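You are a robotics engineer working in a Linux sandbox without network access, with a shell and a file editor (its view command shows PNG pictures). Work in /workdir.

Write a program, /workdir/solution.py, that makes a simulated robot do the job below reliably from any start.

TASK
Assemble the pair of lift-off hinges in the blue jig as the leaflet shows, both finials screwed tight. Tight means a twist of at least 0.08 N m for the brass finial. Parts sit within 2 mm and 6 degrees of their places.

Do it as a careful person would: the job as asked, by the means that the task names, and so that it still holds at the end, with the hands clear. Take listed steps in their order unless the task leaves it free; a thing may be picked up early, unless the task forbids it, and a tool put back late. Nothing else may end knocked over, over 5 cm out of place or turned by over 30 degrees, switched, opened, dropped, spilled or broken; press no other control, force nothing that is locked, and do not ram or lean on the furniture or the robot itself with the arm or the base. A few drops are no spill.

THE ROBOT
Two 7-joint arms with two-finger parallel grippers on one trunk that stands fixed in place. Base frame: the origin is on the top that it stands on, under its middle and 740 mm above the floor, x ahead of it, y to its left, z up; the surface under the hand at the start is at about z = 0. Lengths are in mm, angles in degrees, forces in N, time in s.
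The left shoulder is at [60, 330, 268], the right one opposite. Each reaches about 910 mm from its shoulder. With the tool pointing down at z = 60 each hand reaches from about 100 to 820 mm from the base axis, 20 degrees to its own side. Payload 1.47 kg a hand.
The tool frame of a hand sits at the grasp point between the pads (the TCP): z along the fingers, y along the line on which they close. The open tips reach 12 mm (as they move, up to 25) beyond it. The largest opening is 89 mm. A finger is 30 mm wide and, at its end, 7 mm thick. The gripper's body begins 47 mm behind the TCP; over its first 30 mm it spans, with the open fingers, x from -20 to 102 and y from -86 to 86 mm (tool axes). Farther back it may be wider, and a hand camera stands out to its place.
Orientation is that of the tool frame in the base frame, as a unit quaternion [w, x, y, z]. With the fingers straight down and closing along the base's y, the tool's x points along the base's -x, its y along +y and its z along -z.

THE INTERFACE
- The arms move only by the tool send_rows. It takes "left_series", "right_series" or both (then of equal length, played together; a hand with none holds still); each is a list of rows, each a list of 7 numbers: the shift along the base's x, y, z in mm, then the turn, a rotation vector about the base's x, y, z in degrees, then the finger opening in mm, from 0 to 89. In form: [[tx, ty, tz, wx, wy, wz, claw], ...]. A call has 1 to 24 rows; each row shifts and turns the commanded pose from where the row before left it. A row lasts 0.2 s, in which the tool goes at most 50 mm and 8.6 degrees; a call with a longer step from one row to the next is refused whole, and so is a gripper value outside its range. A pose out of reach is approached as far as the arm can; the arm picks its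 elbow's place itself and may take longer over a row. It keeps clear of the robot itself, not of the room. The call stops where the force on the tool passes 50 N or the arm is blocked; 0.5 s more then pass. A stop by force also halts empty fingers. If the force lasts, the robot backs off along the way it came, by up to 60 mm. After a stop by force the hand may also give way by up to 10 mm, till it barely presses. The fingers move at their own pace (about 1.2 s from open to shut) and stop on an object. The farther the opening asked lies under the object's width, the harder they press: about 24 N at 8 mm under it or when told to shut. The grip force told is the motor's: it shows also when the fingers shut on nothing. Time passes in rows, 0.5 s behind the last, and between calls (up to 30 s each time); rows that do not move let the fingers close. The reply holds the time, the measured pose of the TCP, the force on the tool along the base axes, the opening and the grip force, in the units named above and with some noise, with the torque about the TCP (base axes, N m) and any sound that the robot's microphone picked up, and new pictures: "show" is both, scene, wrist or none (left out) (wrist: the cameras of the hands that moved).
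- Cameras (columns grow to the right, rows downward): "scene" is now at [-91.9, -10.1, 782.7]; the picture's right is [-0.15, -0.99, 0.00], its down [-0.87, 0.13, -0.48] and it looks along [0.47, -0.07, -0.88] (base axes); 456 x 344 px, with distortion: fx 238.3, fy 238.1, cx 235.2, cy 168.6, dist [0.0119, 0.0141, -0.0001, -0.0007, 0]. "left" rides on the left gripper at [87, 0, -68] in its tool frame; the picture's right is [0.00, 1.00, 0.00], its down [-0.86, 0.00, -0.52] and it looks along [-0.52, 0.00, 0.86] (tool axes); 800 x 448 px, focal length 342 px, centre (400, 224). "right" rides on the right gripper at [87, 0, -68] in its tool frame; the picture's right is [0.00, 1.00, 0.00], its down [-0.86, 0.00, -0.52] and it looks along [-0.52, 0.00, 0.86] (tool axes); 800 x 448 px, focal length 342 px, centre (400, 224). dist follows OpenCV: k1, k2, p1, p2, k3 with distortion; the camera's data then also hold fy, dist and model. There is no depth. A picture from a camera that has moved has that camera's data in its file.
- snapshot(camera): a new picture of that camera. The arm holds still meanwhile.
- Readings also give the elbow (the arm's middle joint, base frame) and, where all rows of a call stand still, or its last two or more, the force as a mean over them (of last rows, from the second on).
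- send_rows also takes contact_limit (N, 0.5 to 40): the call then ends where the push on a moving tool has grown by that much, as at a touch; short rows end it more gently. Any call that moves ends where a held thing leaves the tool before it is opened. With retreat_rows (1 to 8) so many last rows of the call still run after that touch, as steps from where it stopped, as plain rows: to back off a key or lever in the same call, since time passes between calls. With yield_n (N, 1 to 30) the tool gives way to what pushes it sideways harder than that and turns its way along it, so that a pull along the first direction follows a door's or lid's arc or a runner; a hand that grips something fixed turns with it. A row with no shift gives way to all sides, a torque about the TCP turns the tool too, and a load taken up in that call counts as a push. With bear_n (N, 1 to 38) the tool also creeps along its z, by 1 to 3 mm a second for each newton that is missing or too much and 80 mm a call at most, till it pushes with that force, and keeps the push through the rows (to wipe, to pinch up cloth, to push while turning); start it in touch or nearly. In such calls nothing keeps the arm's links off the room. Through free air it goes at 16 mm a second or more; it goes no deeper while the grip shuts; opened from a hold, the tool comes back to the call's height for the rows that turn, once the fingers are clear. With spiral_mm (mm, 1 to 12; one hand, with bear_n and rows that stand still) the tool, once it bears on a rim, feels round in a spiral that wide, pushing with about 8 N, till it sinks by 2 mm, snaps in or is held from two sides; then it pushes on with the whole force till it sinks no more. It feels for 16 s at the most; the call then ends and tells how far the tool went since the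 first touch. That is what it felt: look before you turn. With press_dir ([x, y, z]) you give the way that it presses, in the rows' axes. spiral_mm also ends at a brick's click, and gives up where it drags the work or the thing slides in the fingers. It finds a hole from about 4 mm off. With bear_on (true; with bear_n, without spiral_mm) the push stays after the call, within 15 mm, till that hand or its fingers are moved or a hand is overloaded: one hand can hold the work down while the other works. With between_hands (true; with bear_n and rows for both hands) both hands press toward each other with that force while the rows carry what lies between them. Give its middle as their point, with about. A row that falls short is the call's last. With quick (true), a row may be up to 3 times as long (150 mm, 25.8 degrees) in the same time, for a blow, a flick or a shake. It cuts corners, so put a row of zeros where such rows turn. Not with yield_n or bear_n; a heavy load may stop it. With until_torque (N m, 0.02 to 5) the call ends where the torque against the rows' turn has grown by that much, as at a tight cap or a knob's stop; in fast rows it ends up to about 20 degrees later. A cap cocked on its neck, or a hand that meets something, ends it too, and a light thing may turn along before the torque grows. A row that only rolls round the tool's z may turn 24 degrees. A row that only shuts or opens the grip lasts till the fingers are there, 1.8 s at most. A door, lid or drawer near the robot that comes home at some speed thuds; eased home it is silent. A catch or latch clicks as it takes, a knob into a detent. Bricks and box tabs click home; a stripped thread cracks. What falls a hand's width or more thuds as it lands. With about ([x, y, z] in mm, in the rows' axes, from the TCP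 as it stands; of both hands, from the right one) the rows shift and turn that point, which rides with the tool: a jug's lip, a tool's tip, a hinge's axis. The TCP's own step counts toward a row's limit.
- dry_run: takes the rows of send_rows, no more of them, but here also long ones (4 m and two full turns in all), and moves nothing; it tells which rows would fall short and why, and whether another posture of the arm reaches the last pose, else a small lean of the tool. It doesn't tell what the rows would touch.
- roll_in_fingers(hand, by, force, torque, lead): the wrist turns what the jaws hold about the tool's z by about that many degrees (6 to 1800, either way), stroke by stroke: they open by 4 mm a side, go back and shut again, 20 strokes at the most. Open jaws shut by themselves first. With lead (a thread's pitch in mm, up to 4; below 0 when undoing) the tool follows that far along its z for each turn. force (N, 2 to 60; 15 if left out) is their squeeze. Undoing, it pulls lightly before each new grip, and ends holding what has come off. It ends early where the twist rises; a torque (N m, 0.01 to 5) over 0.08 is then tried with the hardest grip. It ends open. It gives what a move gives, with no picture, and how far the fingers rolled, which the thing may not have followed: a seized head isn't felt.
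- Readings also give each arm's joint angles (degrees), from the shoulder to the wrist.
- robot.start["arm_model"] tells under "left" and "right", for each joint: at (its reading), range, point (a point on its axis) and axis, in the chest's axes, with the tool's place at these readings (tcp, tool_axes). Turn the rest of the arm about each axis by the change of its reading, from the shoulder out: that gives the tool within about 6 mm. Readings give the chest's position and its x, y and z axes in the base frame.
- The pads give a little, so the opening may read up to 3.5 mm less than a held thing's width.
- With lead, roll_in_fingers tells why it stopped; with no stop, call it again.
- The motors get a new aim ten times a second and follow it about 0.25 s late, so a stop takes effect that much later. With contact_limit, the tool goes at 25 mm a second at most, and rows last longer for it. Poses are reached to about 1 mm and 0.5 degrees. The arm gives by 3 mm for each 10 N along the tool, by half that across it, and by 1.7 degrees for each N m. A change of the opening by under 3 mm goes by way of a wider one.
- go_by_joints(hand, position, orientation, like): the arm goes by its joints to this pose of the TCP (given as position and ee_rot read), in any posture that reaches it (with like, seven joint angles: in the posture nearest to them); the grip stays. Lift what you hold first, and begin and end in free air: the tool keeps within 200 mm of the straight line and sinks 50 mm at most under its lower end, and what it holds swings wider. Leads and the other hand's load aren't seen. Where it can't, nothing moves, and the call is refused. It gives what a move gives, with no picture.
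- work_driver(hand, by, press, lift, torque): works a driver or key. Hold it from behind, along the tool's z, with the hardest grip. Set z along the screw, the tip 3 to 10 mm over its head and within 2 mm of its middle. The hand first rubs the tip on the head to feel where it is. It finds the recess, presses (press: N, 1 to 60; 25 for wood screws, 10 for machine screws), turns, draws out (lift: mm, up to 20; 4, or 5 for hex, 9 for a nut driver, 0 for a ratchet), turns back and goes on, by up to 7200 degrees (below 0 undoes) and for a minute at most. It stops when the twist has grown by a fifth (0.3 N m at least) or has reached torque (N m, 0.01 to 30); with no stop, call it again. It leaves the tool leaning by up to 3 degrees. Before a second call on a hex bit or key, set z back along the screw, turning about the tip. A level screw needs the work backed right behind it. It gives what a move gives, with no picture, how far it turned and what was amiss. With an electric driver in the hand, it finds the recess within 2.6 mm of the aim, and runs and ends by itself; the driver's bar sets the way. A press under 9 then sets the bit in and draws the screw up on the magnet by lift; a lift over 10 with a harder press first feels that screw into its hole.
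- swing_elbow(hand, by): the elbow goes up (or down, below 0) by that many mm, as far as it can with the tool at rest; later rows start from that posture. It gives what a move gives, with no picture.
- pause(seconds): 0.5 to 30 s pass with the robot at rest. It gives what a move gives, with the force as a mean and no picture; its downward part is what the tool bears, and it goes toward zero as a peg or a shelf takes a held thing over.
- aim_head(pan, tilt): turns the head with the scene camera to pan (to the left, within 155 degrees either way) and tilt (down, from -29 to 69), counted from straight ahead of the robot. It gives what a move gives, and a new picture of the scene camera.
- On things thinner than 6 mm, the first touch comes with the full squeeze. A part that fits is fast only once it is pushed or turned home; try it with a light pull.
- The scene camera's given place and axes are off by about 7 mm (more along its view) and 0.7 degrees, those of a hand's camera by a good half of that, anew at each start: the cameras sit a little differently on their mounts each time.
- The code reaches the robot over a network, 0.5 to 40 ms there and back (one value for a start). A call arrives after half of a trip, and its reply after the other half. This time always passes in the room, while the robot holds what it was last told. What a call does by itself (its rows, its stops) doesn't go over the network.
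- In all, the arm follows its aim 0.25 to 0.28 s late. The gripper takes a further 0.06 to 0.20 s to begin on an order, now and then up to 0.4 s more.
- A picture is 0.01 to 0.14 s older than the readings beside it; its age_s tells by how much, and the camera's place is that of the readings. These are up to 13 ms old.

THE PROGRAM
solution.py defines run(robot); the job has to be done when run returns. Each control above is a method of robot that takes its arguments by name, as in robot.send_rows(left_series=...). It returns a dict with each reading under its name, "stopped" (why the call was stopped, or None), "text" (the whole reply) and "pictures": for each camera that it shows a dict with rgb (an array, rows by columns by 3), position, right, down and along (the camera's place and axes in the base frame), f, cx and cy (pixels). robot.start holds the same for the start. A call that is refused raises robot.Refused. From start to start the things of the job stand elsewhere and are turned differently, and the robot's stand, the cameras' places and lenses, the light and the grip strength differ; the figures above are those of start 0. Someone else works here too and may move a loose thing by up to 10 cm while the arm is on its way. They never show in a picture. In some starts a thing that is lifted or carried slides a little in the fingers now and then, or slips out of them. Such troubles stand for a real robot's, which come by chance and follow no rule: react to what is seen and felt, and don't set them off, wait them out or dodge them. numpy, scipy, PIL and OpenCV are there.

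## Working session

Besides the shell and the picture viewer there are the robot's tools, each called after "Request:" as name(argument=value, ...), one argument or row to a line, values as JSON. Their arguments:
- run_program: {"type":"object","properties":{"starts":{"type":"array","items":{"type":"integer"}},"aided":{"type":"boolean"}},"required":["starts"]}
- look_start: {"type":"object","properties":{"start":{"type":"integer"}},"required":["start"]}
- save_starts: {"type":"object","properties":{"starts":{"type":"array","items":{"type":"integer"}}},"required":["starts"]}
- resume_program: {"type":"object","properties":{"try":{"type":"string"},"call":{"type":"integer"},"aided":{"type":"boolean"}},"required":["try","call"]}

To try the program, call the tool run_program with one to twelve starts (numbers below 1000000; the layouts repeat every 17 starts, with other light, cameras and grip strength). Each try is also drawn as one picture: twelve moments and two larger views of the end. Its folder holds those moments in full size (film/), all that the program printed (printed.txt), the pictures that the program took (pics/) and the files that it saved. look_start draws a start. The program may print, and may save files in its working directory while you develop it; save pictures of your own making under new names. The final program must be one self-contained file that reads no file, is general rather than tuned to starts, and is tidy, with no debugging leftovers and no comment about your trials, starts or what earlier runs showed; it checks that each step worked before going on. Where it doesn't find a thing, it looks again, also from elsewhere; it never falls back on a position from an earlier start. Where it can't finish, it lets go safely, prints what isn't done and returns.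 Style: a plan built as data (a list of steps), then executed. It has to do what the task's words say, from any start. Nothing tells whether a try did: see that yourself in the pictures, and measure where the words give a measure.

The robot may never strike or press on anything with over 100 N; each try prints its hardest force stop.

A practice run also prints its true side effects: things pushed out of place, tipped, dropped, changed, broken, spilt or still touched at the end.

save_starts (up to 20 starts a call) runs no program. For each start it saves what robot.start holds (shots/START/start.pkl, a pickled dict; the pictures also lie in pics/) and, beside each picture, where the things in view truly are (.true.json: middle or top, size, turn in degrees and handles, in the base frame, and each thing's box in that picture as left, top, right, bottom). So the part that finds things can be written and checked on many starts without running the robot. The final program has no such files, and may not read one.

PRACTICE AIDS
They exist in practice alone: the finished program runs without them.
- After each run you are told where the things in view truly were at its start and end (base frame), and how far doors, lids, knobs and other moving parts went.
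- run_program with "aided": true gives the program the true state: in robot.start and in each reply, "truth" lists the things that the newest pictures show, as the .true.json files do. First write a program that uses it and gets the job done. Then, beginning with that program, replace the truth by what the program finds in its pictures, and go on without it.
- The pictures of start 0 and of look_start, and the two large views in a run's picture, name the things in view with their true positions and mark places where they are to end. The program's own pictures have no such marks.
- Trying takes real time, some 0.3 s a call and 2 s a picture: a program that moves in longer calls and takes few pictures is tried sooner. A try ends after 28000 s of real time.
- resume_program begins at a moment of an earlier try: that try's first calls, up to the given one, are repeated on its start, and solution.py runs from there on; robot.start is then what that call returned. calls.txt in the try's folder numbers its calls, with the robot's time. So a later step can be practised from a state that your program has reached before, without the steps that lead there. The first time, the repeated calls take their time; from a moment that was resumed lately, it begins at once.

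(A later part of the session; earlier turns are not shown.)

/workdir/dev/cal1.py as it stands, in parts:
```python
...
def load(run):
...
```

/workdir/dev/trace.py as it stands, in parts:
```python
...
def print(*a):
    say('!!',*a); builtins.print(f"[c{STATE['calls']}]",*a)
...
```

```bash
cd /workdir; cat dev/trace.py dev/x3.py dev/off.py dev/fake.py dev/ed.py dev/mk.sh dev/tr.sh dev/tc.sh; ls runs | tail -20
```

```text
# ---- development tracing (not part of the final program)
import pickle, time, builtins, traceback
np.set_printoptions(suppress=True, precision=2, linewidth=200)
LOG=[]; EVENTS=[]; _T=open('trace.txt','w'); _t0=time.time(); STATE=dict(calls=0,truth=[],job=None)
def say(*a):
    builtins.print(*a,file=_T,flush=True)
def print(*a):
    say('!!',*a); builtins.print(f"[c{STATE['calls']}]",*a)
def P(p): return f"{np.round(p.p,1)} r{np.round(to_rotvec(p.R),1)}"
class Spy:
    def __init__(s,robot): s._r=robot
    def __getattr__(s,n):
        v=getattr(s._r,n)
        if n in('start','Refused'): return v
        def call(**k):
            STATE['calls']+=1
            r=v(**k)
            if n=='dry_run' and 'every row is in reach' not in r['text']: say('      dry:',r['text'].replace(' hand would fall short','').replace(' (1 is at the shoulder)','').split('(',1)[-1][:110].replace('\n',' '))
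            if n=='roll_in_fingers': say('   roll',STATE['calls'],{a:b for a,b in r.items() if not a.startswith(('left_','right_','chest','head','text','pictures','truth'))},r[k['hand']+'_position'])
            if r.get('truth'): STATE['truth']=r['truth']
            return r
        return call
_follow=Arm.follow
def follow(s,poses,**k):
    try: return _follow(s,poses,**k)
    finally:
        r=s.last; e=s.pose.p-poses[-1].p; sw,tw=swing_and_twist(s.pose.R)
        say(f"   c{STATE['calls']} {s.name[0]} t{r['time']} n{len(poses)} p{np.round(s.pose.p,1)} y{tw*s.side%360:.0f} l{norm(sw):.0f} e{np.round(e,1)} F{r[s.name+'_wrist_force']} w{s.opening} j{[round(j) for j in s.joints]}",*k.values(),'TOUCH' if 'changed by as much' in (s.stopped or '') else (s.stopped or '')[:190],{a:b for a,b in r.items() if not a.startswith(('left','right','chest','head','time','text','pictures','truth','stop'))} or '')
Arm.follow=follow
_watch=Arm.watch_load
def watch(s,*a,**k):
    w,st,hw=s.opening,s.stopped,s.hold_width
    try: _watch(s,*a,**k)
    except Trouble: say(f'   lost: opening {w} of {hw} {(st or "")[:90]}'); raise
Arm.watch_load=watch
_read=Arm.read
def read(s,r): s.last=r; _read(s,r)
Arm.read=read
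_View=View.__init__
def vinit(s,picture,calibration,opening=None):
    _View(s,picture,calibration,opening); s.index=len(LOG); job=STATE['job']
    LOG.append(dict(pic={k:v for k,v in picture.items() if k!='rgb'},png=cv2.imencode('.png',np.asarray(picture['rgb']))[1],cal=calibration,opening=opening,call=STATE['calls'],truth=STATE['truth'],
        parts={k:(p.pose.R,p.pose.p,p.done) for k,p in job.bench.parts.items()},
        arms=[(a.pose.R,a.pose.p,a.opening,a.load and (a.load.kind,a.load.side,a.hold.R,a.hold.p,a.use)) for a in job.crew.arms]))
    say(f'   c{STATE["calls"]} view {s.index}')
View.__init__=vinit
def true_of(b):
    T=[t for t in STATE['truth'] if b.kind in t['name']]
    if not T: return ''
    t=min(T,key=lambda t:norm(b.middle-t['centre'])); return f"| true {t['centre']} yaw {t['yaw']} tilt {t['tilt']}"
def B(b): return f"{b.kind} mid {b.middle.round(1)} tilt {angle_between(b.pose.R[:,2],Z):.1f} az {math.degrees(math.atan2(b.pose.R[1,2],b.pose.R[0,2])):.0f} sup {b.support:.2f} merit {b.merit:.2f}"
def wrap(cls,name,before=None,after=None):
    f=getattr(cls,name)
    def g(s,*a,**k):
        t=time.process_time()
        if before: say(before(s,*a))
        r=f(s,*a,**k)
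        if after: say(after(s,r,*a),f'({time.process_time()-t:.1f}s)')
        return r
    setattr(cls,name,g)
_depth=[0]
_judge,_part_at=Search.judge,Search.part_at
def judge(s,pose,*a,**k):
    b=_judge(s,pose,*a,**k)
    if not _depth[0] and s.views: say('      judge',[v.index for v in s.views],B(b),'moved',(b.middle-pose.at(b.shape.middle)).round(1))
    return b
def part_at(s,spot):
    _depth[0]+=1
    try: b=_part_at(s,spot)
    finally: _depth[0]-=1
    say('      spot',spot.round(0),[v.index for v in s.views],B(b)); return b
Search.judge,Search.part_at=judge,part_at
wrap(Job,'attempt',lambda s,n,step,*p:f"=== {step} {[name_of(*x) for x in p]} #{n} c{STATE['calls']} real {time.time()-_t0:.0f}")
wrap(Bench,'recognise',None,lambda s,r,p,*a:f"  recognise {r} {B(p)[:-20]} {true_of(p)}")
wrap(Bench,'measure_fixtures',None,lambda s,r,v:f"  jig {P(s.jig)} {[round(float(b.support),2) for b in s.fixtures]} {v[0].calibration.mount} {v[-1].calibration.mount}")
wrap(Bench,'measure_leaflet',None,lambda s,r,*a:f"  leaflet {P(s.leaflet[0].pose)}")
def hold_text(s,r,arm,V):
    return f"  hold after  {P(arm.hold)} {[v.index for v in V]} sup {r.support:.2f} mid {arm.load.middle.round(1)} tilt {angle_between(arm.load.pose.R[:,2],Z):.1f} {true_of(arm.load)}"
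_drift=drift
def drift(b,v,e):
    d=_drift(b,v,e); say(f'  drift {b.kind} {v.index} {e.index} {d:.2f}'); return d
wrap(Arm,'unwind',lambda s,g:f'  unwind {s.name} from {s.pose.p.round()} {s.joints}',lambda s,r,g:f'  unwound c{STATE["calls"]} t{s.last["time"]} {s.joints} {s.stopped}')
wrap(Job,'check_hold',lambda s,arm,*a:f"  hold before {P(arm.hold)}",hold_text)
wrap(Crew,'side_view',lambda s,a:'- side view',lambda s,r,a:f'  side view {r.index} from {(r.camera.p-a.load.middle).round()}')
wrap(Job,'clasp',lambda s,arm,p,g:f"  clasp {arm.name} use {g.use} cost {g.cost:.2f} hold {P(g.hold)}")
wrap(Job,'approach',None,lambda s,r,p,w:f"  approach {r[0].name} use {r[1].use} cost {r[1].cost:.1f} open {r[1].opening:.0f} stroke {r[1].stroke} room {r[1].room(p,s.bench.obstacles(p)):.1f}")
for n in('take','hand_over','set_down','carry_to_station'): wrap(Job,n,lambda s,*a,n=n:f"- {n}")
wrap(Bench,'measure_hinge',None,lambda s,r,side,*a:f'  hinge aside {r.round(1)} {[round(float(p.support),2) for p in s.stack(side)]}')
wrap(Crew,'find',lambda s,p:f"- find {p.name}")
wrap(Job,'lower',None,lambda s,r,arm,t,a:f"  short {r:.1f} off {(arm.pose.p-t.p).round(1)}")
wrap(Job,'nudge',lambda s,f:'- nudge')
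wrap(Job,'inspect',None,lambda s,r,side:'\n'.join(f"  final {p.name} off {np.round(p.off_goal(),1)} d{(p.middle-p.goal.at(p.shape.middle)).round(1)} sup {p.support:.2f} {true_of(p)}" for p in s.bench.parts.values() if p.side==side and p.kind!='pin'))
_init=Job.__init__
def jinit(s,robot): _init(s,robot); STATE['job']=s
Job.__init__=jinit
def savelog():
    b=STATE['job'].bench
    for e in LOG: c=e.pop('cal'); e.update(mount=c.mount,shift=c.shift,cam=id(c))
    pickle.dump(dict(views=LOG,fixtures=[(f.pose.R,f.pose.p) for f in b.fixtures],leaflet=[(f.pose.R,f.pose.p) for f in b.leaflet]),open('log.pkl','wb'))
_run=run
def run(robot):
    try: _run(Spy(robot))
    except Exception: say(traceback.format_exc()); raise
    finally:
        builtins.print('calls',STATE['calls'],'pictures',len(LOG),'real',round(time.time()-_t0),'cpu',round(time.process_time())); savelog()

# ---- experiment: parts are taken out of the jig behind the program's back
_seat=Job.seat; _todo={('pin',1):'frame leaf',('door leaf',1):'pin',('door leaf',-1):'ring'}
def seat(s,part):
    kind=_todo.pop((part.kind,part.side),None)
    if kind:
        v=s.bench.parts[kind,part.side]; say('@@@ removing',v.name); pose=v.pose
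        v.done=False; s.pick_up(v); arm=s.crew.holder(v)
        if kind=='frame leaf': arm.use=STAND
        s.set_down(arm); say('@@@ left at',B(v)); v.pose,v.done=pose,True
        s.crew.park(arm)
    _seat(s,part)
Job.seat=seat
import os,sys,pickle,time,glob
os.system(f'cd /workdir; cat src/[1-9]*.py > /tmp/lib{os.getpid()}.tmp; mv /tmp/lib{os.getpid()}.tmp /tmp/lib0.py'); sys.path.insert(0,'/tmp'); sys.dont_write_bytecode=True
from lib0 import *
np.set_printoptions(suppress=True, precision=2, linewidth=200)
class Log:
    def __init__(s,run):
        s.d=pickle.load(open(f'/workdir/runs/{run}/log.pkl','rb')); s.cals={}; s.cache={}; s.e=s.d['views']
    def view(s,i):
        if i not in s.cache:
            e=s.e[i]; c=s.cals.setdefault(e['cam'],Calibration()); c.shift=e['shift']; c.mount=e['mount']
            s.cache[i]=View(dict(e['pic'],rgb=cv2.imdecode(e['png'],1)),c,e['opening']); s.cache[i].index=i
        return s.cache[i]
    def views(s,*I): return [s.view(i) for i in I]
    def bench(s,i):
        b=Bench(); F=[Pose(*p) for p in s.d['fixtures']]; b.jig=F[0]
        shapes=[('jig',SHAPES['jig'])]+[(k,sh(side)) for k,sh,_ in HOLDERS for side in(1,-1)]
        b.fixtures=[Body(k,sh,p) for (k,sh),p in zip(shapes,F)]; b.set_leaflet(Pose(*s.d['leaflet'][0]))
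        for k,(R,p,done) in s.e[i]['parts'].items():
            q=b.parts[k]=Part(*k,b.jig); q.pose=Pose(R,p); q.done=done
        return b
    def arms(s,i):
        return [(Pose(R,p),w,l and (l[0],l[1],Pose(l[2],l[3]),l[4])) for R,p,w,l in s.e[i]['arms']]
def B(b): return f"{b.kind} mid {b.middle.round(1)} tilt {angle_between(b.pose.R[:,2],Z):.1f} az {math.degrees(math.atan2(b.pose.R[1,2],b.pose.R[0,2])):.0f} sup {b.support:.2f} merit {b.merit:.2f}"
def P(p): return f"{np.round(p.p,1)} r{np.round(to_rotvec(p.R),1)}"
def draw(v,bodies,scale=1,im=None,col=(0,255,0),others=()):
    if im is None: im=cv2.resize(np.ascontiguousarray((255*(v.rgb[...,::-1]/255.)**0.7).astype(np.uint8)),None,fx=scale,fy=scale,interpolation=cv2.INTER_CUBIC)
    for b in bodies:
        p,_=b.shape.outline(b.pose.local(v.camera.p),1.5); p=b.pose.at(p); p=p[v.sees(p,[*bodies,*others])]
        for q in (v.project(p)+.5)*scale: im[int(q[1]),int(q[0])]=col
    return im
def crop(v,bodies,size=160,scale=2,at=None,others=()):
    im=draw(v,bodies,scale,others=others); c=v.project(bodies[0].middle if at is None else at)*scale
    return cv2.getRectSubPix(im,(size*scale,size*scale),(float(int(c[0])),float(int(c[1]))))
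def mosaic(ims,out='/tmp/m.png',cols=4):
    h=max(i.shape[0] for i in ims); w=max(i.shape[1] for i in ims); rows=-(-len(ims)//cols)
    o=np.zeros((rows*(h+2),cols*(w+2),3),np.uint8)
    for k,i in enumerate(ims): o[k//cols*(h+2):k//cols*(h+2)+i.shape[0],k%cols*(w+2):k%cols*(w+2)+i.shape[1]]=i
    cv2.imwrite(out,o)
def plan_view(bodies,centre,half=110,scale=3,extra=()):
    im=np.full((2*half*scale,2*half*scale,3),255,np.uint8)
    def px(p): return ((np.c_[centre[1]-p[:,1],centre[0]-p[:,0]]+half)*scale).astype(int)
    for b,col in [(b,None) for b in bodies]+list(extra):
        sh=b.shape
        if col is None:
            for lo,hi in sh.boxes:
                c=b.pose.at([(x,y,z) for x in(lo[0],hi[0]) for y in(lo[1],hi[1]) for z in(lo[2],hi[2])]); g=int(max(230-c[:,2].max()*4,60))
                h=cv2.convexHull(px(c)); cv2.fillConvexPoly(im,h,(g,g,g)); cv2.polylines(im,[h],True,(0,0,0))
        if col is not None or sh.rods:
            p=b.pose.at(sh.probes); p=p[p[:,2]<(45 if b.kind=='hand' else 400)]
            for q in px(p): cv2.circle(im,tuple(map(int,q)),1,col or (0,0,0),-1)
    return im
from off import *
class Fake:
    Refused=ValueError
    def __init__(s):
        s.start=pickle.load(open('/workdir/shots/0/start.pkl','rb'))
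    def dry_run(s,**k): return dict(text='every row is in reach')
def job_at(L,i):
    job=Job(Fake()); job.bench=job.crew.bench=L.bench(i)
    job.bench.limits=[]
    for arm in job.crew.arms:
        arm.pose=arm.aim=Pose(attitude(arm.side*90),(280,arm.side*np.clip(430+arm.side*job.bench.jig.p[1],380,520),320)); arm.opening=arm.claw=89; arm.joints=[0]*6+[-90]
    return job
def holding(L,i,name):
    "the job as at view i, the named arm where it was and with its load"
    job=job_at(L,i); b=job.bench; b.limits=[Body("limit",solid([z]),Pose(None,b.jig.p)) for z in KEEP_CLEAR]
    k=HANDS.index(name); arm=job.crew.arms[k]; pose,w,l=L.arms(i)[k]
    arm.pose=arm.aim=pose; arm.opening=w; arm.claw=0
    if l: arm.load=b.parts[l[0],l[1]]; arm.hold=l[2]; arm.use=l[3]; arm.load.pose=pose@arm.hold
    return job,arm
def sub(p,a,b):
    p='/workdir/'+p; s=open(p).read(); assert s.count(a)==1,(p,a,s.count(a)); open(p,'w').write(s.replace(a,b))
def between(p,a,b,new):
    p='/workdir/'+p; s=open(p).read(); assert s.count(a)==1,(p,a,s.count(a)); i=s.index(a); j=s.index(b,i+1) if b else len(s); open(p,'w').write(s[:i]+new+s[j:])
cd /workdir; cat src/[1-9]*.py dev/trace.py ${1:+dev/$1.py} > solution.py; python3 -m py_compile solution.py && rm -rf __pycache__
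# tr.sh run [from-pattern] [to-pattern]: the trace without the plain moves
sed -n "/${2:-===}/,/${3:-NEVERMATCH}/p" /workdir/runs/$1/trace.txt | grep -v "view [0-9]*$" | grep -v "^   c[0-9]* [lr] t.* j\[[^]]*\] \(7\|20\|4\|3\|10\)\? *$" | grep -v "hold before\|dry:" | sed 's/ F\[[^]]*\]//; s/ j\[[^]]*\]//; s/([0-9.]*s)//; s/\.0\([],]\)/\1/g; s/  */ /g' | uniq | cut -c1-${W:-160}
# tc.sh run from to: all the trace between two calls
awk -v a=$2 -v b=$3 '{ if (match($0,/^   c[0-9]+ /)) c=substr($0,5,RLENGTH-5)+0; if (c>=a && c<=b) print }' /workdir/runs/$1/trace.txt | grep -v "hold before" | sed "${F:-s/ F\[[^]]*\]//}; ${J:-s/ j\[[^]]*\]//}; s/([0-9.]*s)//; s/\.0\([],]\)/\1/g; s/  */ /g; s/ t[0-9.]* n/ n/" | uniq -c | sed 's/^ *1 //; s/^ *//' | cut -c1-${W:-170}
030_start62
030_start63
030_start64
030_start65
030_start66
030_start67
031_start68
031_start69
031_start70
031_start71
031_start72
031_start73
031_start74
031_start75
031_start76
031_start77
031_start78
031_start79
032_start69
032_start73
```

```bash
cd /workdir; grep -n "===\|!!\|@@@\|recognise\|hinge aside" runs/032_start69/trace.txt | cut -c1-170 | sed -n 14,90p
```

```text
89:=== make_room ['right finial'] #0 c79 real 141
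122:  recognise True finial mid [ 429.6 -320.7   13.2] tilt 0.1 az -83  (1.2s)
123:=== make_room ['left door leaf'] #0 c107 real 174
124:=== make_room ['right door leaf'] #0 c107 real 175
155:  recognise True door leaf mid [ 430.4 -419.3    6. ] tilt 89.6 az -91  (1.3s)
156:=== seat ['left frame leaf'] #0 c135 real 261
180:  hinge aside [0. 0. 0.] [] (0.0s)
192:  hinge aside [0. 0. 0.] [] (0.0s)
194:=== seat ['right frame leaf'] #0 c161 real 283
218:  hinge aside [0. 0. 0.] [] (0.0s)
230:  hinge aside [0. 0. 0.] [] (0.0s)
232:=== seat ['left pin'] #0 c186 real 302
233:@@@ removing left frame leaf
257:@@@ left at frame leaf mid [129.4 -95.7  51. ] tilt 0.3 az 69 sup 0.00 merit 0.00
282:  hinge aside [ 0.  -0.2  0. ] [0.41] (0.0s)
294:  hinge aside [ 0.  -0.2  0. ] [0.27] (0.0s)
304:  hinge aside [ 0.  -0.2  0. ] [0.28] (0.1s)
316:  recognise True pin mid [214.2 -60.   97.8] tilt 117.2 az -135  (4.0s)
317:!! seat: the left pin is not in its place
318:=== seat ['left pin'] #1 c241 real 354
336:  recognise False pin mid [214.2 -60.   97.8] tilt 117.2 az -135  (4.5s)
367:  recognise True pin mid [  -2.6 -307.6   34.1] tilt 23.9 az 67  (4.9s)
376:  recognise True pin mid [ -19.5 -340.9   17.3] tilt 115.8 az -76  (1.2s)
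383:!! seat: no arm finds a way there
384:=== seat ['left pin'] #2 c310 real 477
414:  recognise True ring mid [205.6 278.   27.2] tilt 0.0 az 57  (2.9s)
417:  recognise True ring mid [ 200.  -259.7   27.3] tilt 0.0 az 138  (2.4s)
420:  recognise True door leaf mid [367.7 160.1   6.2] tilt 89.8 az -62  (3.1s)
423:  recognise True door leaf mid [ 430.6 -419.6    5.5] tilt 89.5 az -91  (1.7s)
426:  recognise True finial mid [379.9 -46.7   8.8] tilt 90.0 az 89  (2.9s)
429:  recognise True finial mid [ 429.8 -320.1   14.3] tilt 3.3 az 169  (2.0s)
441:  recognise True pin mid [ -16.7 -339.9   21. ] tilt 111.8 az -71  (2.2s)
447:!! seat: no arm finds a way there
448:=== seat ['left pin'] #3 c367 real 604
463:  recognise True pin mid [-110.9 -468.2  102.1] tilt 89.1 az 2  (2.7s)
474:!! seat: the left pin is not where it was
475:=== seat ['left pin'] #4 c387 real 626
491:  recognise False pin mid [-110.9 -468.2  102.1] tilt 89.1 az 2  (0.7s)
526:  recognise True pin mid [  -6.8 -308.4   33.7] tilt 28.0 az 61  (4.6s)
535:  recognise True pin mid [ -18.2 -326.3   34. ] tilt 61.6 az 103  (1.1s)
550:!! seat: no arm finds a way there
551:=== seat ['left pin'] #5 c470 real 744
581:  recognise True ring mid [205.6 277.9  27.3] tilt 0.0 az 68  (3.0s)
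584:  recognise True ring mid [ 199.8 -259.8   27.1] tilt 0.1 az 141  (2.5s)
587:  recognise True door leaf mid [367.7 159.8   6. ] tilt 89.8 az -62  (3.4s)
590:  recognise True door leaf mid [ 430.7 -419.7    5.7] tilt 89.4 az -91  (1.7s)
593:  recognise True finial mid [379.7 -46.8   9.1] tilt 90.0 az 89  (3.0s)
596:  recognise True finial mid [ 429.8 -320.1   14.1] tilt 3.3 az 168  (2.1s)
609:  recognise True pin mid [ -18.3 -327.3   35.5] tilt 61.4 az 103  (2.6s)
620:!! seat: no arm finds a way there
621:=== seat ['left pin'] #6 c532 real 864
634:  recognise True pin mid [-104.1 -433.7  121.7] tilt 91.1 az -178  (2.6s)
643:!! seat: the left pin is not where it was
644:=== seat ['left pin'] #7 c548 real 930
659:  recognise True pin mid [  -8.5 -535.9  125.9] tilt 131.1 az -134  (0.9s)
676:!! seat: the left pin is not where it was
677:=== seat ['left pin'] #8 c576 real 949
709:  recognise True ring mid [205.5 278.   27.1] tilt 0.1 az 62  (2.8s)
712:  recognise True ring mid [ 199.8 -259.8   27.3] tilt 0.1 az 145  (2.5s)
715:  recognise True door leaf mid [367.6 160.    5.7] tilt 89.9 az -62  (2.9s)
718:  recognise True door leaf mid [ 430.7 -419.7    5.6] tilt 89.4 az -91  (1.7s)
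721:  recognise True finial mid [379.7 -46.6   8.8] tilt 89.9 az 89  (2.8s)
724:  recognise True finial mid [ 429.8 -320.1   14.2] tilt 3.3 az 168  (2.0s)
726:!! seat: no arm finds a way there
727:=== seat ['left pin'] #9 c621 real 992
738:  recognise False pin mid [  -8.5 -535.9  125.9] tilt 131.1 az -134  (1.0s)
773:  recognise False pin mid [  -8.5 -535.9  125.9] tilt 131.1 az -134  (8.0s)
783:  recognise True pin mid [ 114.1 -569.6  173.2] tilt 63.9 az 169  (2.0s)
791:  recognise False pin mid [ 114.1 -569.6  173.2] tilt 63.9 az 169  (0.7s)
803:  recognise False pin mid [ 114.1 -569.6  173.2] tilt 63.9 az 169  (1.9s)
818:  recognise False pin mid [ 114.1 -569.6  173.2] tilt 63.9 az 169  (3.6s)
827:  recognise False pin mid [ 114.1 -569.6  173.2] tilt 63.9 az 169  (0.9s)
838:  recognise True pin mid [260.3  64.7  47.1] tilt 0.0 az -147  (3.0s)
848:  hinge aside [ 0.  -0.2  0. ] [0.27] (0.1s)
857:  recognise False pin mid [260.3  64.7  47.1] tilt 0.0 az -147  (4.3s)
870:  recognise True pin mid [128.2 -92.   37.1] tilt 0.0 az 30  (1.7s)
883:  recognise False pin mid [128.2 -92.   37.1] tilt 0.0 az 30  (1.9s)
```

```bash
cd /workdir; grep -n "===\|!!\|@@@\|recognise\|hinge aside" runs/032_start73/trace.txt | cut -c1-170 | sed -n 14,90p
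```

```text
57:=== make_room ['left door leaf'] #0 c47 real 57
58:=== make_room ['right door leaf'] #0 c47 real 57
59:=== seat ['left frame leaf'] #0 c47 real 58
82:  hinge aside [0. 0. 0.] [] (0.0s)
94:  hinge aside [0. 0. 0.] [] (0.0s)
96:=== seat ['right frame leaf'] #0 c72 real 85
120:  hinge aside [0. 0. 0.] [] (0.0s)
132:  hinge aside [0. 0. 0.] [] (0.0s)
134:=== seat ['left pin'] #0 c97 real 105
135:@@@ removing left frame leaf
159:@@@ left at frame leaf mid [179.6   5.6  51.6] tilt 0.2 az -56 sup 0.00 merit 0.00
180:!! seat: the left pin has slipped out of the left hand
181:=== seat ['left pin'] #1 c131 real 136
201:  recognise True pin mid [301.3 233.2 101.3] tilt 82.9 az -25  (5.1s)
208:!! seat: the left pin is not where it was
209:=== seat ['left pin'] #2 c147 real 155
238:  recognise True ring mid [251.5 200.9  27.5] tilt 0.0 az 37  (3.0s)
241:  recognise True ring mid [ 251.6 -345.2   26.7] tilt 0.0 az 73  (2.4s)
244:  recognise True door leaf mid [214.5 285.3   6.6] tilt 89.5 az -148  (2.5s)
247:  recognise True door leaf mid [ 176.8 -424.9    5.5] tilt 90.2 az 47  (2.5s)
250:  recognise True finial mid [270.2 -64.7  13. ] tilt 0.1 az -17  (2.1s)
253:  recognise True finial mid [ 401.2 -328.5   13.1] tilt 0.2 az 167  (2.3s)
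268:  recognise False pin mid [301.3 233.2 101.3] tilt 82.9 az -25  (2.6s)
301:  recognise True pin mid [ 48.5 -43.8 125.9] tilt 63.1 az 55  (7.1s)
302:!! seat: no arm finds a way there
303:=== seat ['left pin'] #3 c239 real 253
306:!! seat: no arm finds a way there
307:=== seat ['left pin'] #4 c242 real 259
309:!! seat: no arm finds a way there
310:=== seat ['left pin'] #5 c242 real 260
338:  recognise True ring mid [251.5 201.   27.5] tilt 0.0 az -35  (3.0s)
341:  recognise True ring mid [ 251.5 -345.3   26.5] tilt 0.1 az 69  (2.5s)
344:  recognise True door leaf mid [214.4 285.2   6.3] tilt 89.6 az -148  (2.5s)
347:  recognise True door leaf mid [ 176.7 -425.2    5.1] tilt 90.2 az 47  (2.5s)
350:  recognise True finial mid [270.2 -64.7  13.1] tilt 0.1 az -27  (2.1s)
353:  recognise True finial mid [ 401.1 -328.6   13. ] tilt 0.3 az 171  (2.3s)
355:!! seat: no arm finds a way there
356:=== seat ['left pin'] #6 c281 real 299
359:!! seat: no arm finds a way there
360:=== seat ['left pin'] #7 c284 real 308
362:!! seat: no arm finds a way there
363:=== seat ['left pin'] #8 c284 real 308
393:  recognise True ring mid [251.5 200.8  27.5] tilt 0.1 az -48  (3.0s)
396:  recognise True ring mid [ 251.3 -345.3   26.7] tilt 0.1 az 77  (2.4s)
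399:  recognise True door leaf mid [214.3 285.3   6. ] tilt 89.6 az -148  (2.5s)
402:  recognise True door leaf mid [ 176.7 -424.9    5.7] tilt 90.2 az 47  (2.5s)
405:  recognise True finial mid [270.1 -64.6  13.3] tilt 0.1 az -36  (2.1s)
408:  recognise True finial mid [ 400.9 -328.4   13.1] tilt 0.4 az 167  (2.3s)
410:!! seat: no arm finds a way there
411:=== seat ['left pin'] #9 c324 real 347
414:!! seat: no arm finds a way there
415:=== seat ['left pin'] #10 c326 real 354
417:!! seat: no arm finds a way there
418:=== seat ['left pin'] #11 c326 real 355
446:  recognise True ring mid [251.6 200.9  27.7] tilt 0.1 az -50  (3.0s)
449:  recognise True ring mid [ 251.5 -345.3   26.8] tilt 0.2 az 73  (2.5s)
452:  recognise True door leaf mid [214.5 285.3   6.4] tilt 89.7 az -148  (2.5s)
455:  recognise True door leaf mid [ 176.9 -425.     5.6] tilt 90.1 az 47  (2.5s)
458:  recognise True finial mid [270.2 -64.6  13.1] tilt 0.2 az -36  (2.2s)
461:  recognise True finial mid [ 401.  -328.6   13.3] tilt 0.6 az 168  (2.3s)
463:!! seat: no arm finds a way there
464:=== seat ['left pin'] #12 c365 real 396
467:!! seat: no arm finds a way there
468:=== seat ['left pin'] #13 c368 real 404
470:!! seat: no arm finds a way there
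471:=== leave [] #0 c368 real 405
472:!! Not done: seat left pin, seat right pin, seat left ring, seat right ring, seat left door leaf, seat right door leaf, screw left finial, screw right finial, check l
```

```bash
cd /workdir; sed -n 160,208p runs/032_start73/trace.txt | cut -c1-200; diff -rq src /tmp/src_031 | head
```

```text
   c117 l t164.6 n1 p[175.4  11.9 155.2] y120 l0 e[-0.7  0.4  0.3] F[-0.2, 0.6, 0.8] w16.1 j[29, -26, 40, 149, 20, 53, -7]  
   c118 l t166.3 n1 p[175.6  11.7 155.3] y120 l0 e[-0.5  0.2  0.4] F[0.3, -0.1, 1.1] w88.8 j[29, -26, 40, 149, 20, 53, -7]  
   c120 l t169.5 n13 p[279.4 380.5 318.8] y90 l0 e[-0.6  0.5 -1.2] F[0.2, 0.2, 0.6] w88.8 j[23, -56, -21, 141, -17, 93, -80]  
- take
   c122 l t171.7 n1 p[279.4 380.2 318.5] y90 l0 e[-0.6  0.2 -1.5] F[-0.4, 0.0, -0.1] w24.6 j[23, -56, -20, 141, -17, 93, -80]  
   c123 l t174.2 n10 p[242.9 125.  132.9] y135 l0 e[-1.8 -0.1  0.1] F[-0.7, -0.4, -0.3] w24.6 j[26, -34, 24, 162, 17, 51, -10]  
  approach left use 0 cost 0.0 open 25 stroke None room 8.0 (0.4s)
   c124 view 25
      judge [25] pin mid [245.  125.5  46.1] tilt 0.1 az -63 sup 0.71 merit 0.49 moved [0.3 0.4 0. ]
   c125 l t176.2 n6 p[243.6 124.8 105.3] y135 l0 e[-1.4 -0.6 -0.5] F[-0.4, 0.6, 0.6] w24.6 j[26, -30, 25, 165, 17, 44, -10] 7  
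   c126 l t177.3 n3 p[245.4 126.2  93.3] y135 l0 e[ 0.4  0.8 -0.5] F[0.7, 0.8, 0.3] w24.6 j[26, -27, 25, 165, 18, 41, -10] 7  
   c127 l t178.7 n4 p[245.1 125.2  88. ] y135 l0 e[ 0.1 -0.2  0.2] F[0.3, 0.1, -0.2] w24.6 j[26, -26, 26, 166, 18, 40, -10] 6  
  clasp left use 0 cost 0.00 hold [ 0.   0.  79.8] r[ -0. 180.   0.]
   c128 l t180.0 n1 p[245.2 125.3  87.9] y135 l0 e[ 0.2 -0.1  0.1] F[0.7, -0.5, -0.1] w8.0 j[26, -26, 26, 166, 18, 39, -10]  
   c129 view 26
  hold before [-0.5  0.  79.8] r[ -0.  179.8  -0. ]
  hold after  [-2.3 -0.  79.8] r[ -0.  179.8  -0. ] [26] sup 0.61 mid [243.7 126.8  46.1] tilt 0.1  (0.0s)
   c131 l t183.4 n1 p[245.4 125.5 122.8] y135 l0 e[ 0.4  0.1 -0. ] F[0.0, 0.2, -0.4] w28.0 j[26, -33, 24, 163, 17, 48, -10]  
   lost: opening 0.0 of 8.0 
   c131 l t183.4 n7 p[245.4 125.5 122.8] y135 l0 e[ 0.4  0.1 -0. ] F[0.0, 0.2, -0.4] w28.0 j[26, -33, 24, 163, 17, 48, -10] 20  
!! seat: the left pin has slipped out of the left hand
=== seat ['left pin'] #1 c131 real 136
- find left pin
   c132 l t184.3 n2 p[245.3 125.8 155.2] y135 l0 e[0.3 0.4 0.6] F[0.5, -0.4, 0.3] w28.0 j[26, -37, 22, 160, 16, 56, -10]  
   c133 l t186.1 n1 p[245.4 125.8 155. ] y135 l0 e[0.4 0.4 0.4] F[-0.3, 0.4, -0.1] w88.8 j[26, -37, 22, 160, 16, 56, -10]  
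   c135 l t187.8 n5 p[225.  137.5 100.4] y150 l0 e[-0.6  0.2  0.4] F[-0.7, -0.1, 1.1] w88.8 j[26, -36, 28, 168, 22, 46, 4]  
   c136 view 27
   c138 l t191.8 n17 p[241.9 125.2 101.2] y60 l15 e[-1.2 -0.5  1.2] F[-0.1, 0.3, 0.7] w88.8 j[38, -22, 21, 160, -8, 48, -58]  
   c139 view 28
   c142 l t198.8 n29 p[244.8 128.4  99.8] y240 l15 e[ 0.4  0.5 -0.2] F[-0.8, -0.9, -0.2] w88.8 j[7, -32, 34, 165, 44, 50, 66]  
   c143 view 29
      judge [29, 28, 27] pin mid [243.5 126.7  10.1] tilt 0.1 az -160 sup 0.21 merit 0.15 moved [-0.2 -0.2  0.1]
      judge [27, 28, 29] pin mid [243.4 124.8  46.2] tilt 0.2 az -10 sup 0.15 merit 0.08 moved [-1.1 -0.   0.2]
      spot [153.   7.  36.] [27, 29] pin mid [166.   12.8  66.5] tilt 127.7 az -38 sup 0.18 merit 0.18
      spot [366.  21.   9.] [28, 29] pin mid [342.2  11.   13.9] tilt 90.0 az 117 sup 0.20 merit 0.03
      spot [323.  62.  44.] [28, 29] pin mid [338.6  64.6  30. ] tilt 134.1 az 11 sup 0.22 merit 0.10
      spot [360.  70.  13.] [29, 28] pin mid [358.8  52.1  13.9] tilt 90.0 az -62 sup 0.15 merit 0.07
      spot [166.  24.  76.] [27, 29] pin mid [195.7  17.5  71. ] tilt 113.4 az -22 sup 0.17 merit 0.16
      spot [316. 238.  97.] [28] pin mid [301.3 233.2 101.3] tilt 82.9 az -25 sup 0.51 merit 0.49
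      spot [150. 179. 107.] [29, 28] pin mid [149.6 181.  106.6] tilt 59.9 az -73 sup 0.48 merit 0.44
      spot [250. 164. 117.] [29, 27, 28] pin mid [268.5 197.7 141.2] tilt 118.5 az -96 sup 0.16 merit 0.15
  recognise True pin mid [301.3 233.2 101.3] tilt 82.9 az -25  (5.1s)
- take
   c145 l t206.0 n1 p[245.  128.4 100.1] y240 l15 e[0.6 0.5 0.1] F[0.3, -0.7, -0.4] w24.9 j[8, -32, 34, 166, 44, 50, 66]  
   c146 l t209.7 n16 p[317.9 226.  169.7] y155 l7 e[ 1.   0.  -0.2] F[1.1, -0.2, 0.7] w24.9 j[13, -43, 9, 164, 9, 52, -10]  
  approach left use 1 cost 0.0 open 25 stroke None room 8.0 (0.2s)
   c147 view 30
      judge [30] pin mid [299.9 233.5 101.3] tilt 82.9 az -26 sup 0.13 merit 0.07 moved [-1.4  0.3  0. ]
!! seat: the left pin is not where it was
Files src/30_vision.py and /tmp/src_031/30_vision.py differ
Files src/40_search.py and /tmp/src_031/40_search.py differ
Files src/50_arm.py and /tmp/src_031/50_arm.py differ
Files src/60_bench.py and /tmp/src_031/60_bench.py differ
Files src/70_crew.py and /tmp/src_031/70_crew.py differ
Files src/80_job.py and /tmp/src_031/80_job.py differ
```

```bash
cd /workdir; cat dev/st1.py | head -40; echo ----; cat dev/st2.py | head -40; echo ---; cat dev/st3.py | head -30
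```

```text
import re,glob,collections,sys
import numpy as np
S=collections.defaultdict(list)
for f in sorted(glob.glob('/workdir/runs/0[23]*/trace.txt')):
    run=f.split('/')[-2]
    if int(run[:3])<int(sys.argv[1]): continue
    L=open(f).read().split('\n'); kind=None
    for i,l in enumerate(L):
        m=re.match(r"=== (seat|screw) \['(left|right) (.*?)'",l)
        if m: kind=m[3]
        if l.startswith('  short'):
            short=float(l.split()[1]); j=i-1; rows=[]
            while L[j].startswith('   c'):
                m=re.search(r'c(\d+).* e\[(.*?)\] F\[(.*?)\] w([\d.]+)',L[j])
                if m: rows.append((int(m[1]),np.array(m[2].split(),float),np.array(m[3].split(','),float),'TOUCH' in L[j]))
                j-=1
            rows=rows[::-1]
            S[kind].append((run,short,rows))
for k,v in S.items():
    print(k,len(v))
    for n in (2,3,4):
        F=np.array([r[2][n][2] for r in v if len(r[2])>n and not r[2][n][3]])
        if len(F): print('  step',n,'Fz q',np.quantile(F[:,2],[.5,.9,.97,1]).round(1),'Fxy',np.quantile(np.hypot(F[:,0],F[:,1]),[.5,.9,.97,1]).round(1))
    for run,short,rows in v:
        if k!='finial' and (abs(short)>2.5 or any(r[3] for r in rows[:4]) or any(r[2][2]>3.5 for r in rows[:4])) or k=='finial' and not 1<short<7:
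            print('    ',run,'c',rows[0][0],'short',short,[(round(r[1][2],1),r[2][2],'T'*r[3]) for r in rows[2:]].__repr__().replace('np.float64',''))
----
import re,glob,collections,sys
sys.path.insert(0,'/workdir/dev')
from off import *
def pose(l):
    m=re.search(r'\[(.*?)\] r\[(.*?)\]',l); return Pose(from_rotvec(np.array(m[2].split(),float)),np.array(m[1].split(),float))
out=collections.defaultdict(list)
for f in sorted(glob.glob('/workdir/runs/0[23]*/trace.txt')):
    run=f.split('/')[-2]
    if int(run[:3])<int(sys.argv[1]): continue
    L=open(f).read().split('\n')
    for i,l in enumerate(L):
        if l.startswith('  drift') and float(l.split()[-1])>0.8:
            kind=' '.join(l.split()[1:-3])
            j=next((j for j in range(i,len(L)) if L[j].startswith('  hold after')),None)
            if j is None: continue
            a,b=pose(L[j-1]),pose(L[j])
            s=pads(16).step_to(b@a.inv()@pads(16))
            sv=[x for x in L[i:j] if x.startswith('  side view')]
            sh=next((x.split()[1] for x in L[j:j+25] if x.startswith('  short')),None)
            lean=re.search(r' l(\d+) ',[x for x in L[i:j] if re.match(r'   c\d+ [lr] t',x)][-1])[1] if sv else None
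            out[kind].append(f"{run} drift {l.split()[-1]} {l.split()[-3]} x {s[0]:.1f} z {s[2]:.1f} tilt {s[4]:.1f} lean {lean} sup {L[j].split('sup')[1].split()[0]} short {sh} {sv and sv[0][12:-7]}")
for k,v in out.items():
    print(k); print('\n'.join('  '+x for x in v))
---
import re,glob,collections,sys
sys.path.insert(0,'/workdir/dev')
from off import *
def tint(body,views,screens,colour):
    points,areas=body.shape.skin; points,areas=body.pose.at(points),areas@body.pose.R.T
    total=size=0
    for view in views:
        seen=np.maximum((areas*unit(view.camera.p-points)).sum(axis=1),0)*view.sees(points,[body,*screens])
        total+=view.pick(view.colours[colour],points)@seen; size+=seen.sum()
    return total/(size+1e-4),size
out=[]
for run in sorted(os.listdir('/workdir/runs')):
    if run[:3] not in sys.argv[1].split(',') or run=='031_start73': continue
    L=Log(run); T=open(f'/workdir/runs/{run}/trace.txt').read().split('\n'); side=None
    for i,l in enumerate(T):
        m=re.match(r"=== (seat|screw|check) \['(left|right) (.*?)'",l)
        if m: side=1 if m[2]=='left' else -1; kind=m[3]
        if l.startswith('  hinge aside') and side:
            aside=np.array(re.search(r'\[(.*)\]',l)[1].split(),float)
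            if 'view' in T[i-1] and T[i+1].startswith('      judge') and re.search(r'judge \[\d+\]',T[i+1]): when='after'; k=int(T[i-1].split()[-1])
            elif T[i-1].startswith('  hold after'): when='before'; k=int(re.search(r'\] \[(\d+)',T[i-1])[1])
            else: continue
            v=L.view(k); b=L.bench(k); order=list(PLACES); n=order.index(kind)+(when=='after')
            stack=[b.parts[q,side].moved(b.parts[q,side].goal.shifted(aside),(0.5,0.5,.01,.01,.01,1)) for q in order[:4]]
            scr=[b.fixtures[0]]
            if when=='before':
                for pose,w,ld in L.arms(k):
                    if ld: scr.append(Body(ld[0],SHAPES[ld[0]],pose@ld[2]))
            for j in (0,1,2):
                if n<1 or n>3 and j==1 or j>n: continue
```

```bash
cd /workdir; for k in "frame leaf" ring "door leaf" finial; do echo -n "$k: "; grep -h "^  final [a-z]* $k" runs/03[01]*/trace.txt | sed 's/.* sup \([0-9.]*\).*/\1/' | sort -n | head -6 | tr '\n' ' '; echo; done; sed -n 30,60p dev/st3.py; time python3 dev/st3.py 031 2>&1 | tail -20
```

```text
frame leaf: 0.57 0.59 0.60 0.61 0.61 0.62 
ring: 0.64 0.64 0.65 0.66 0.68 0.68 
door leaf: 0.61 0.63 0.64 0.64 0.66 0.66 
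finial: 0.64 0.65 0.66 0.67 0.67 0.68 
                if n<1 or n>3 and j==1 or j>n: continue
                body=stack[j].moved(stack[j].pose,stack[j].slack); others=[s for q,s in enumerate(stack[:n]) if q!=j]+scr
                fit([body],[v],(6,4,2,2),others,spacing=1.5)
                t,s=tint(body,[v],others,'brass' if j==2 else 'blue')
                out.append((order[j],j<n,when+' '+kind,body.support,t,s,run,k))
            L.cache.clear()
pickle.dump(out,open('/tmp/st3_%s.pkl'%sys.argv[1],'wb'))
real	0m16.235s
user	0m15.725s
sys	0m0.417s
```

```bash
cd /workdir; python3 - <<'E'
import pickle,collections,numpy as np,glob
out=[]
for f in glob.glob('/tmp/st3_*.pkl'): print(f); out+=pickle.load(open(f,'rb'))
G=collections.defaultdict(list)
for k,present,when,sup,t,s,run,i in set(out): G[k,present,when].append(sup)
for k in sorted(G):
    if k[2].startswith('before'): print(k,len(G[k]),np.quantile(G[k],[0,.03,.1,.5,.9,1]).round(2))
E
```

```text
/tmp/st3_030.pkl
/tmp/st3_031.pkl
('frame leaf', True, 'before door leaf') 48 [0.61 0.64 0.69 0.8  0.89 0.93]
('frame leaf', True, 'before finial') 45 [0.62 0.67 0.68 0.78 0.86 0.91]
('frame leaf', True, 'before pin') 47 [0.5  0.56 0.59 0.74 0.82 0.85]
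('frame leaf', True, 'before ring') 47 [0.59 0.64 0.67 0.79 0.85 0.89]
('pin', False, 'before pin') 47 [0.37 0.4  0.42 0.59 0.67 0.74]
('pin', True, 'before door leaf') 48 [0.45 0.48 0.57 0.75 0.84 0.88]
('pin', True, 'before ring') 47 [0.58 0.64 0.68 0.77 0.83 0.85]
('ring', False, 'before ring') 47 [0.42 0.46 0.49 0.58 0.63 0.66]
('ring', True, 'before door leaf') 48 [0.5  0.58 0.64 0.76 0.82 0.86]
('ring', True, 'before finial') 45 [0.47 0.51 0.64 0.69 0.81 0.88]
```

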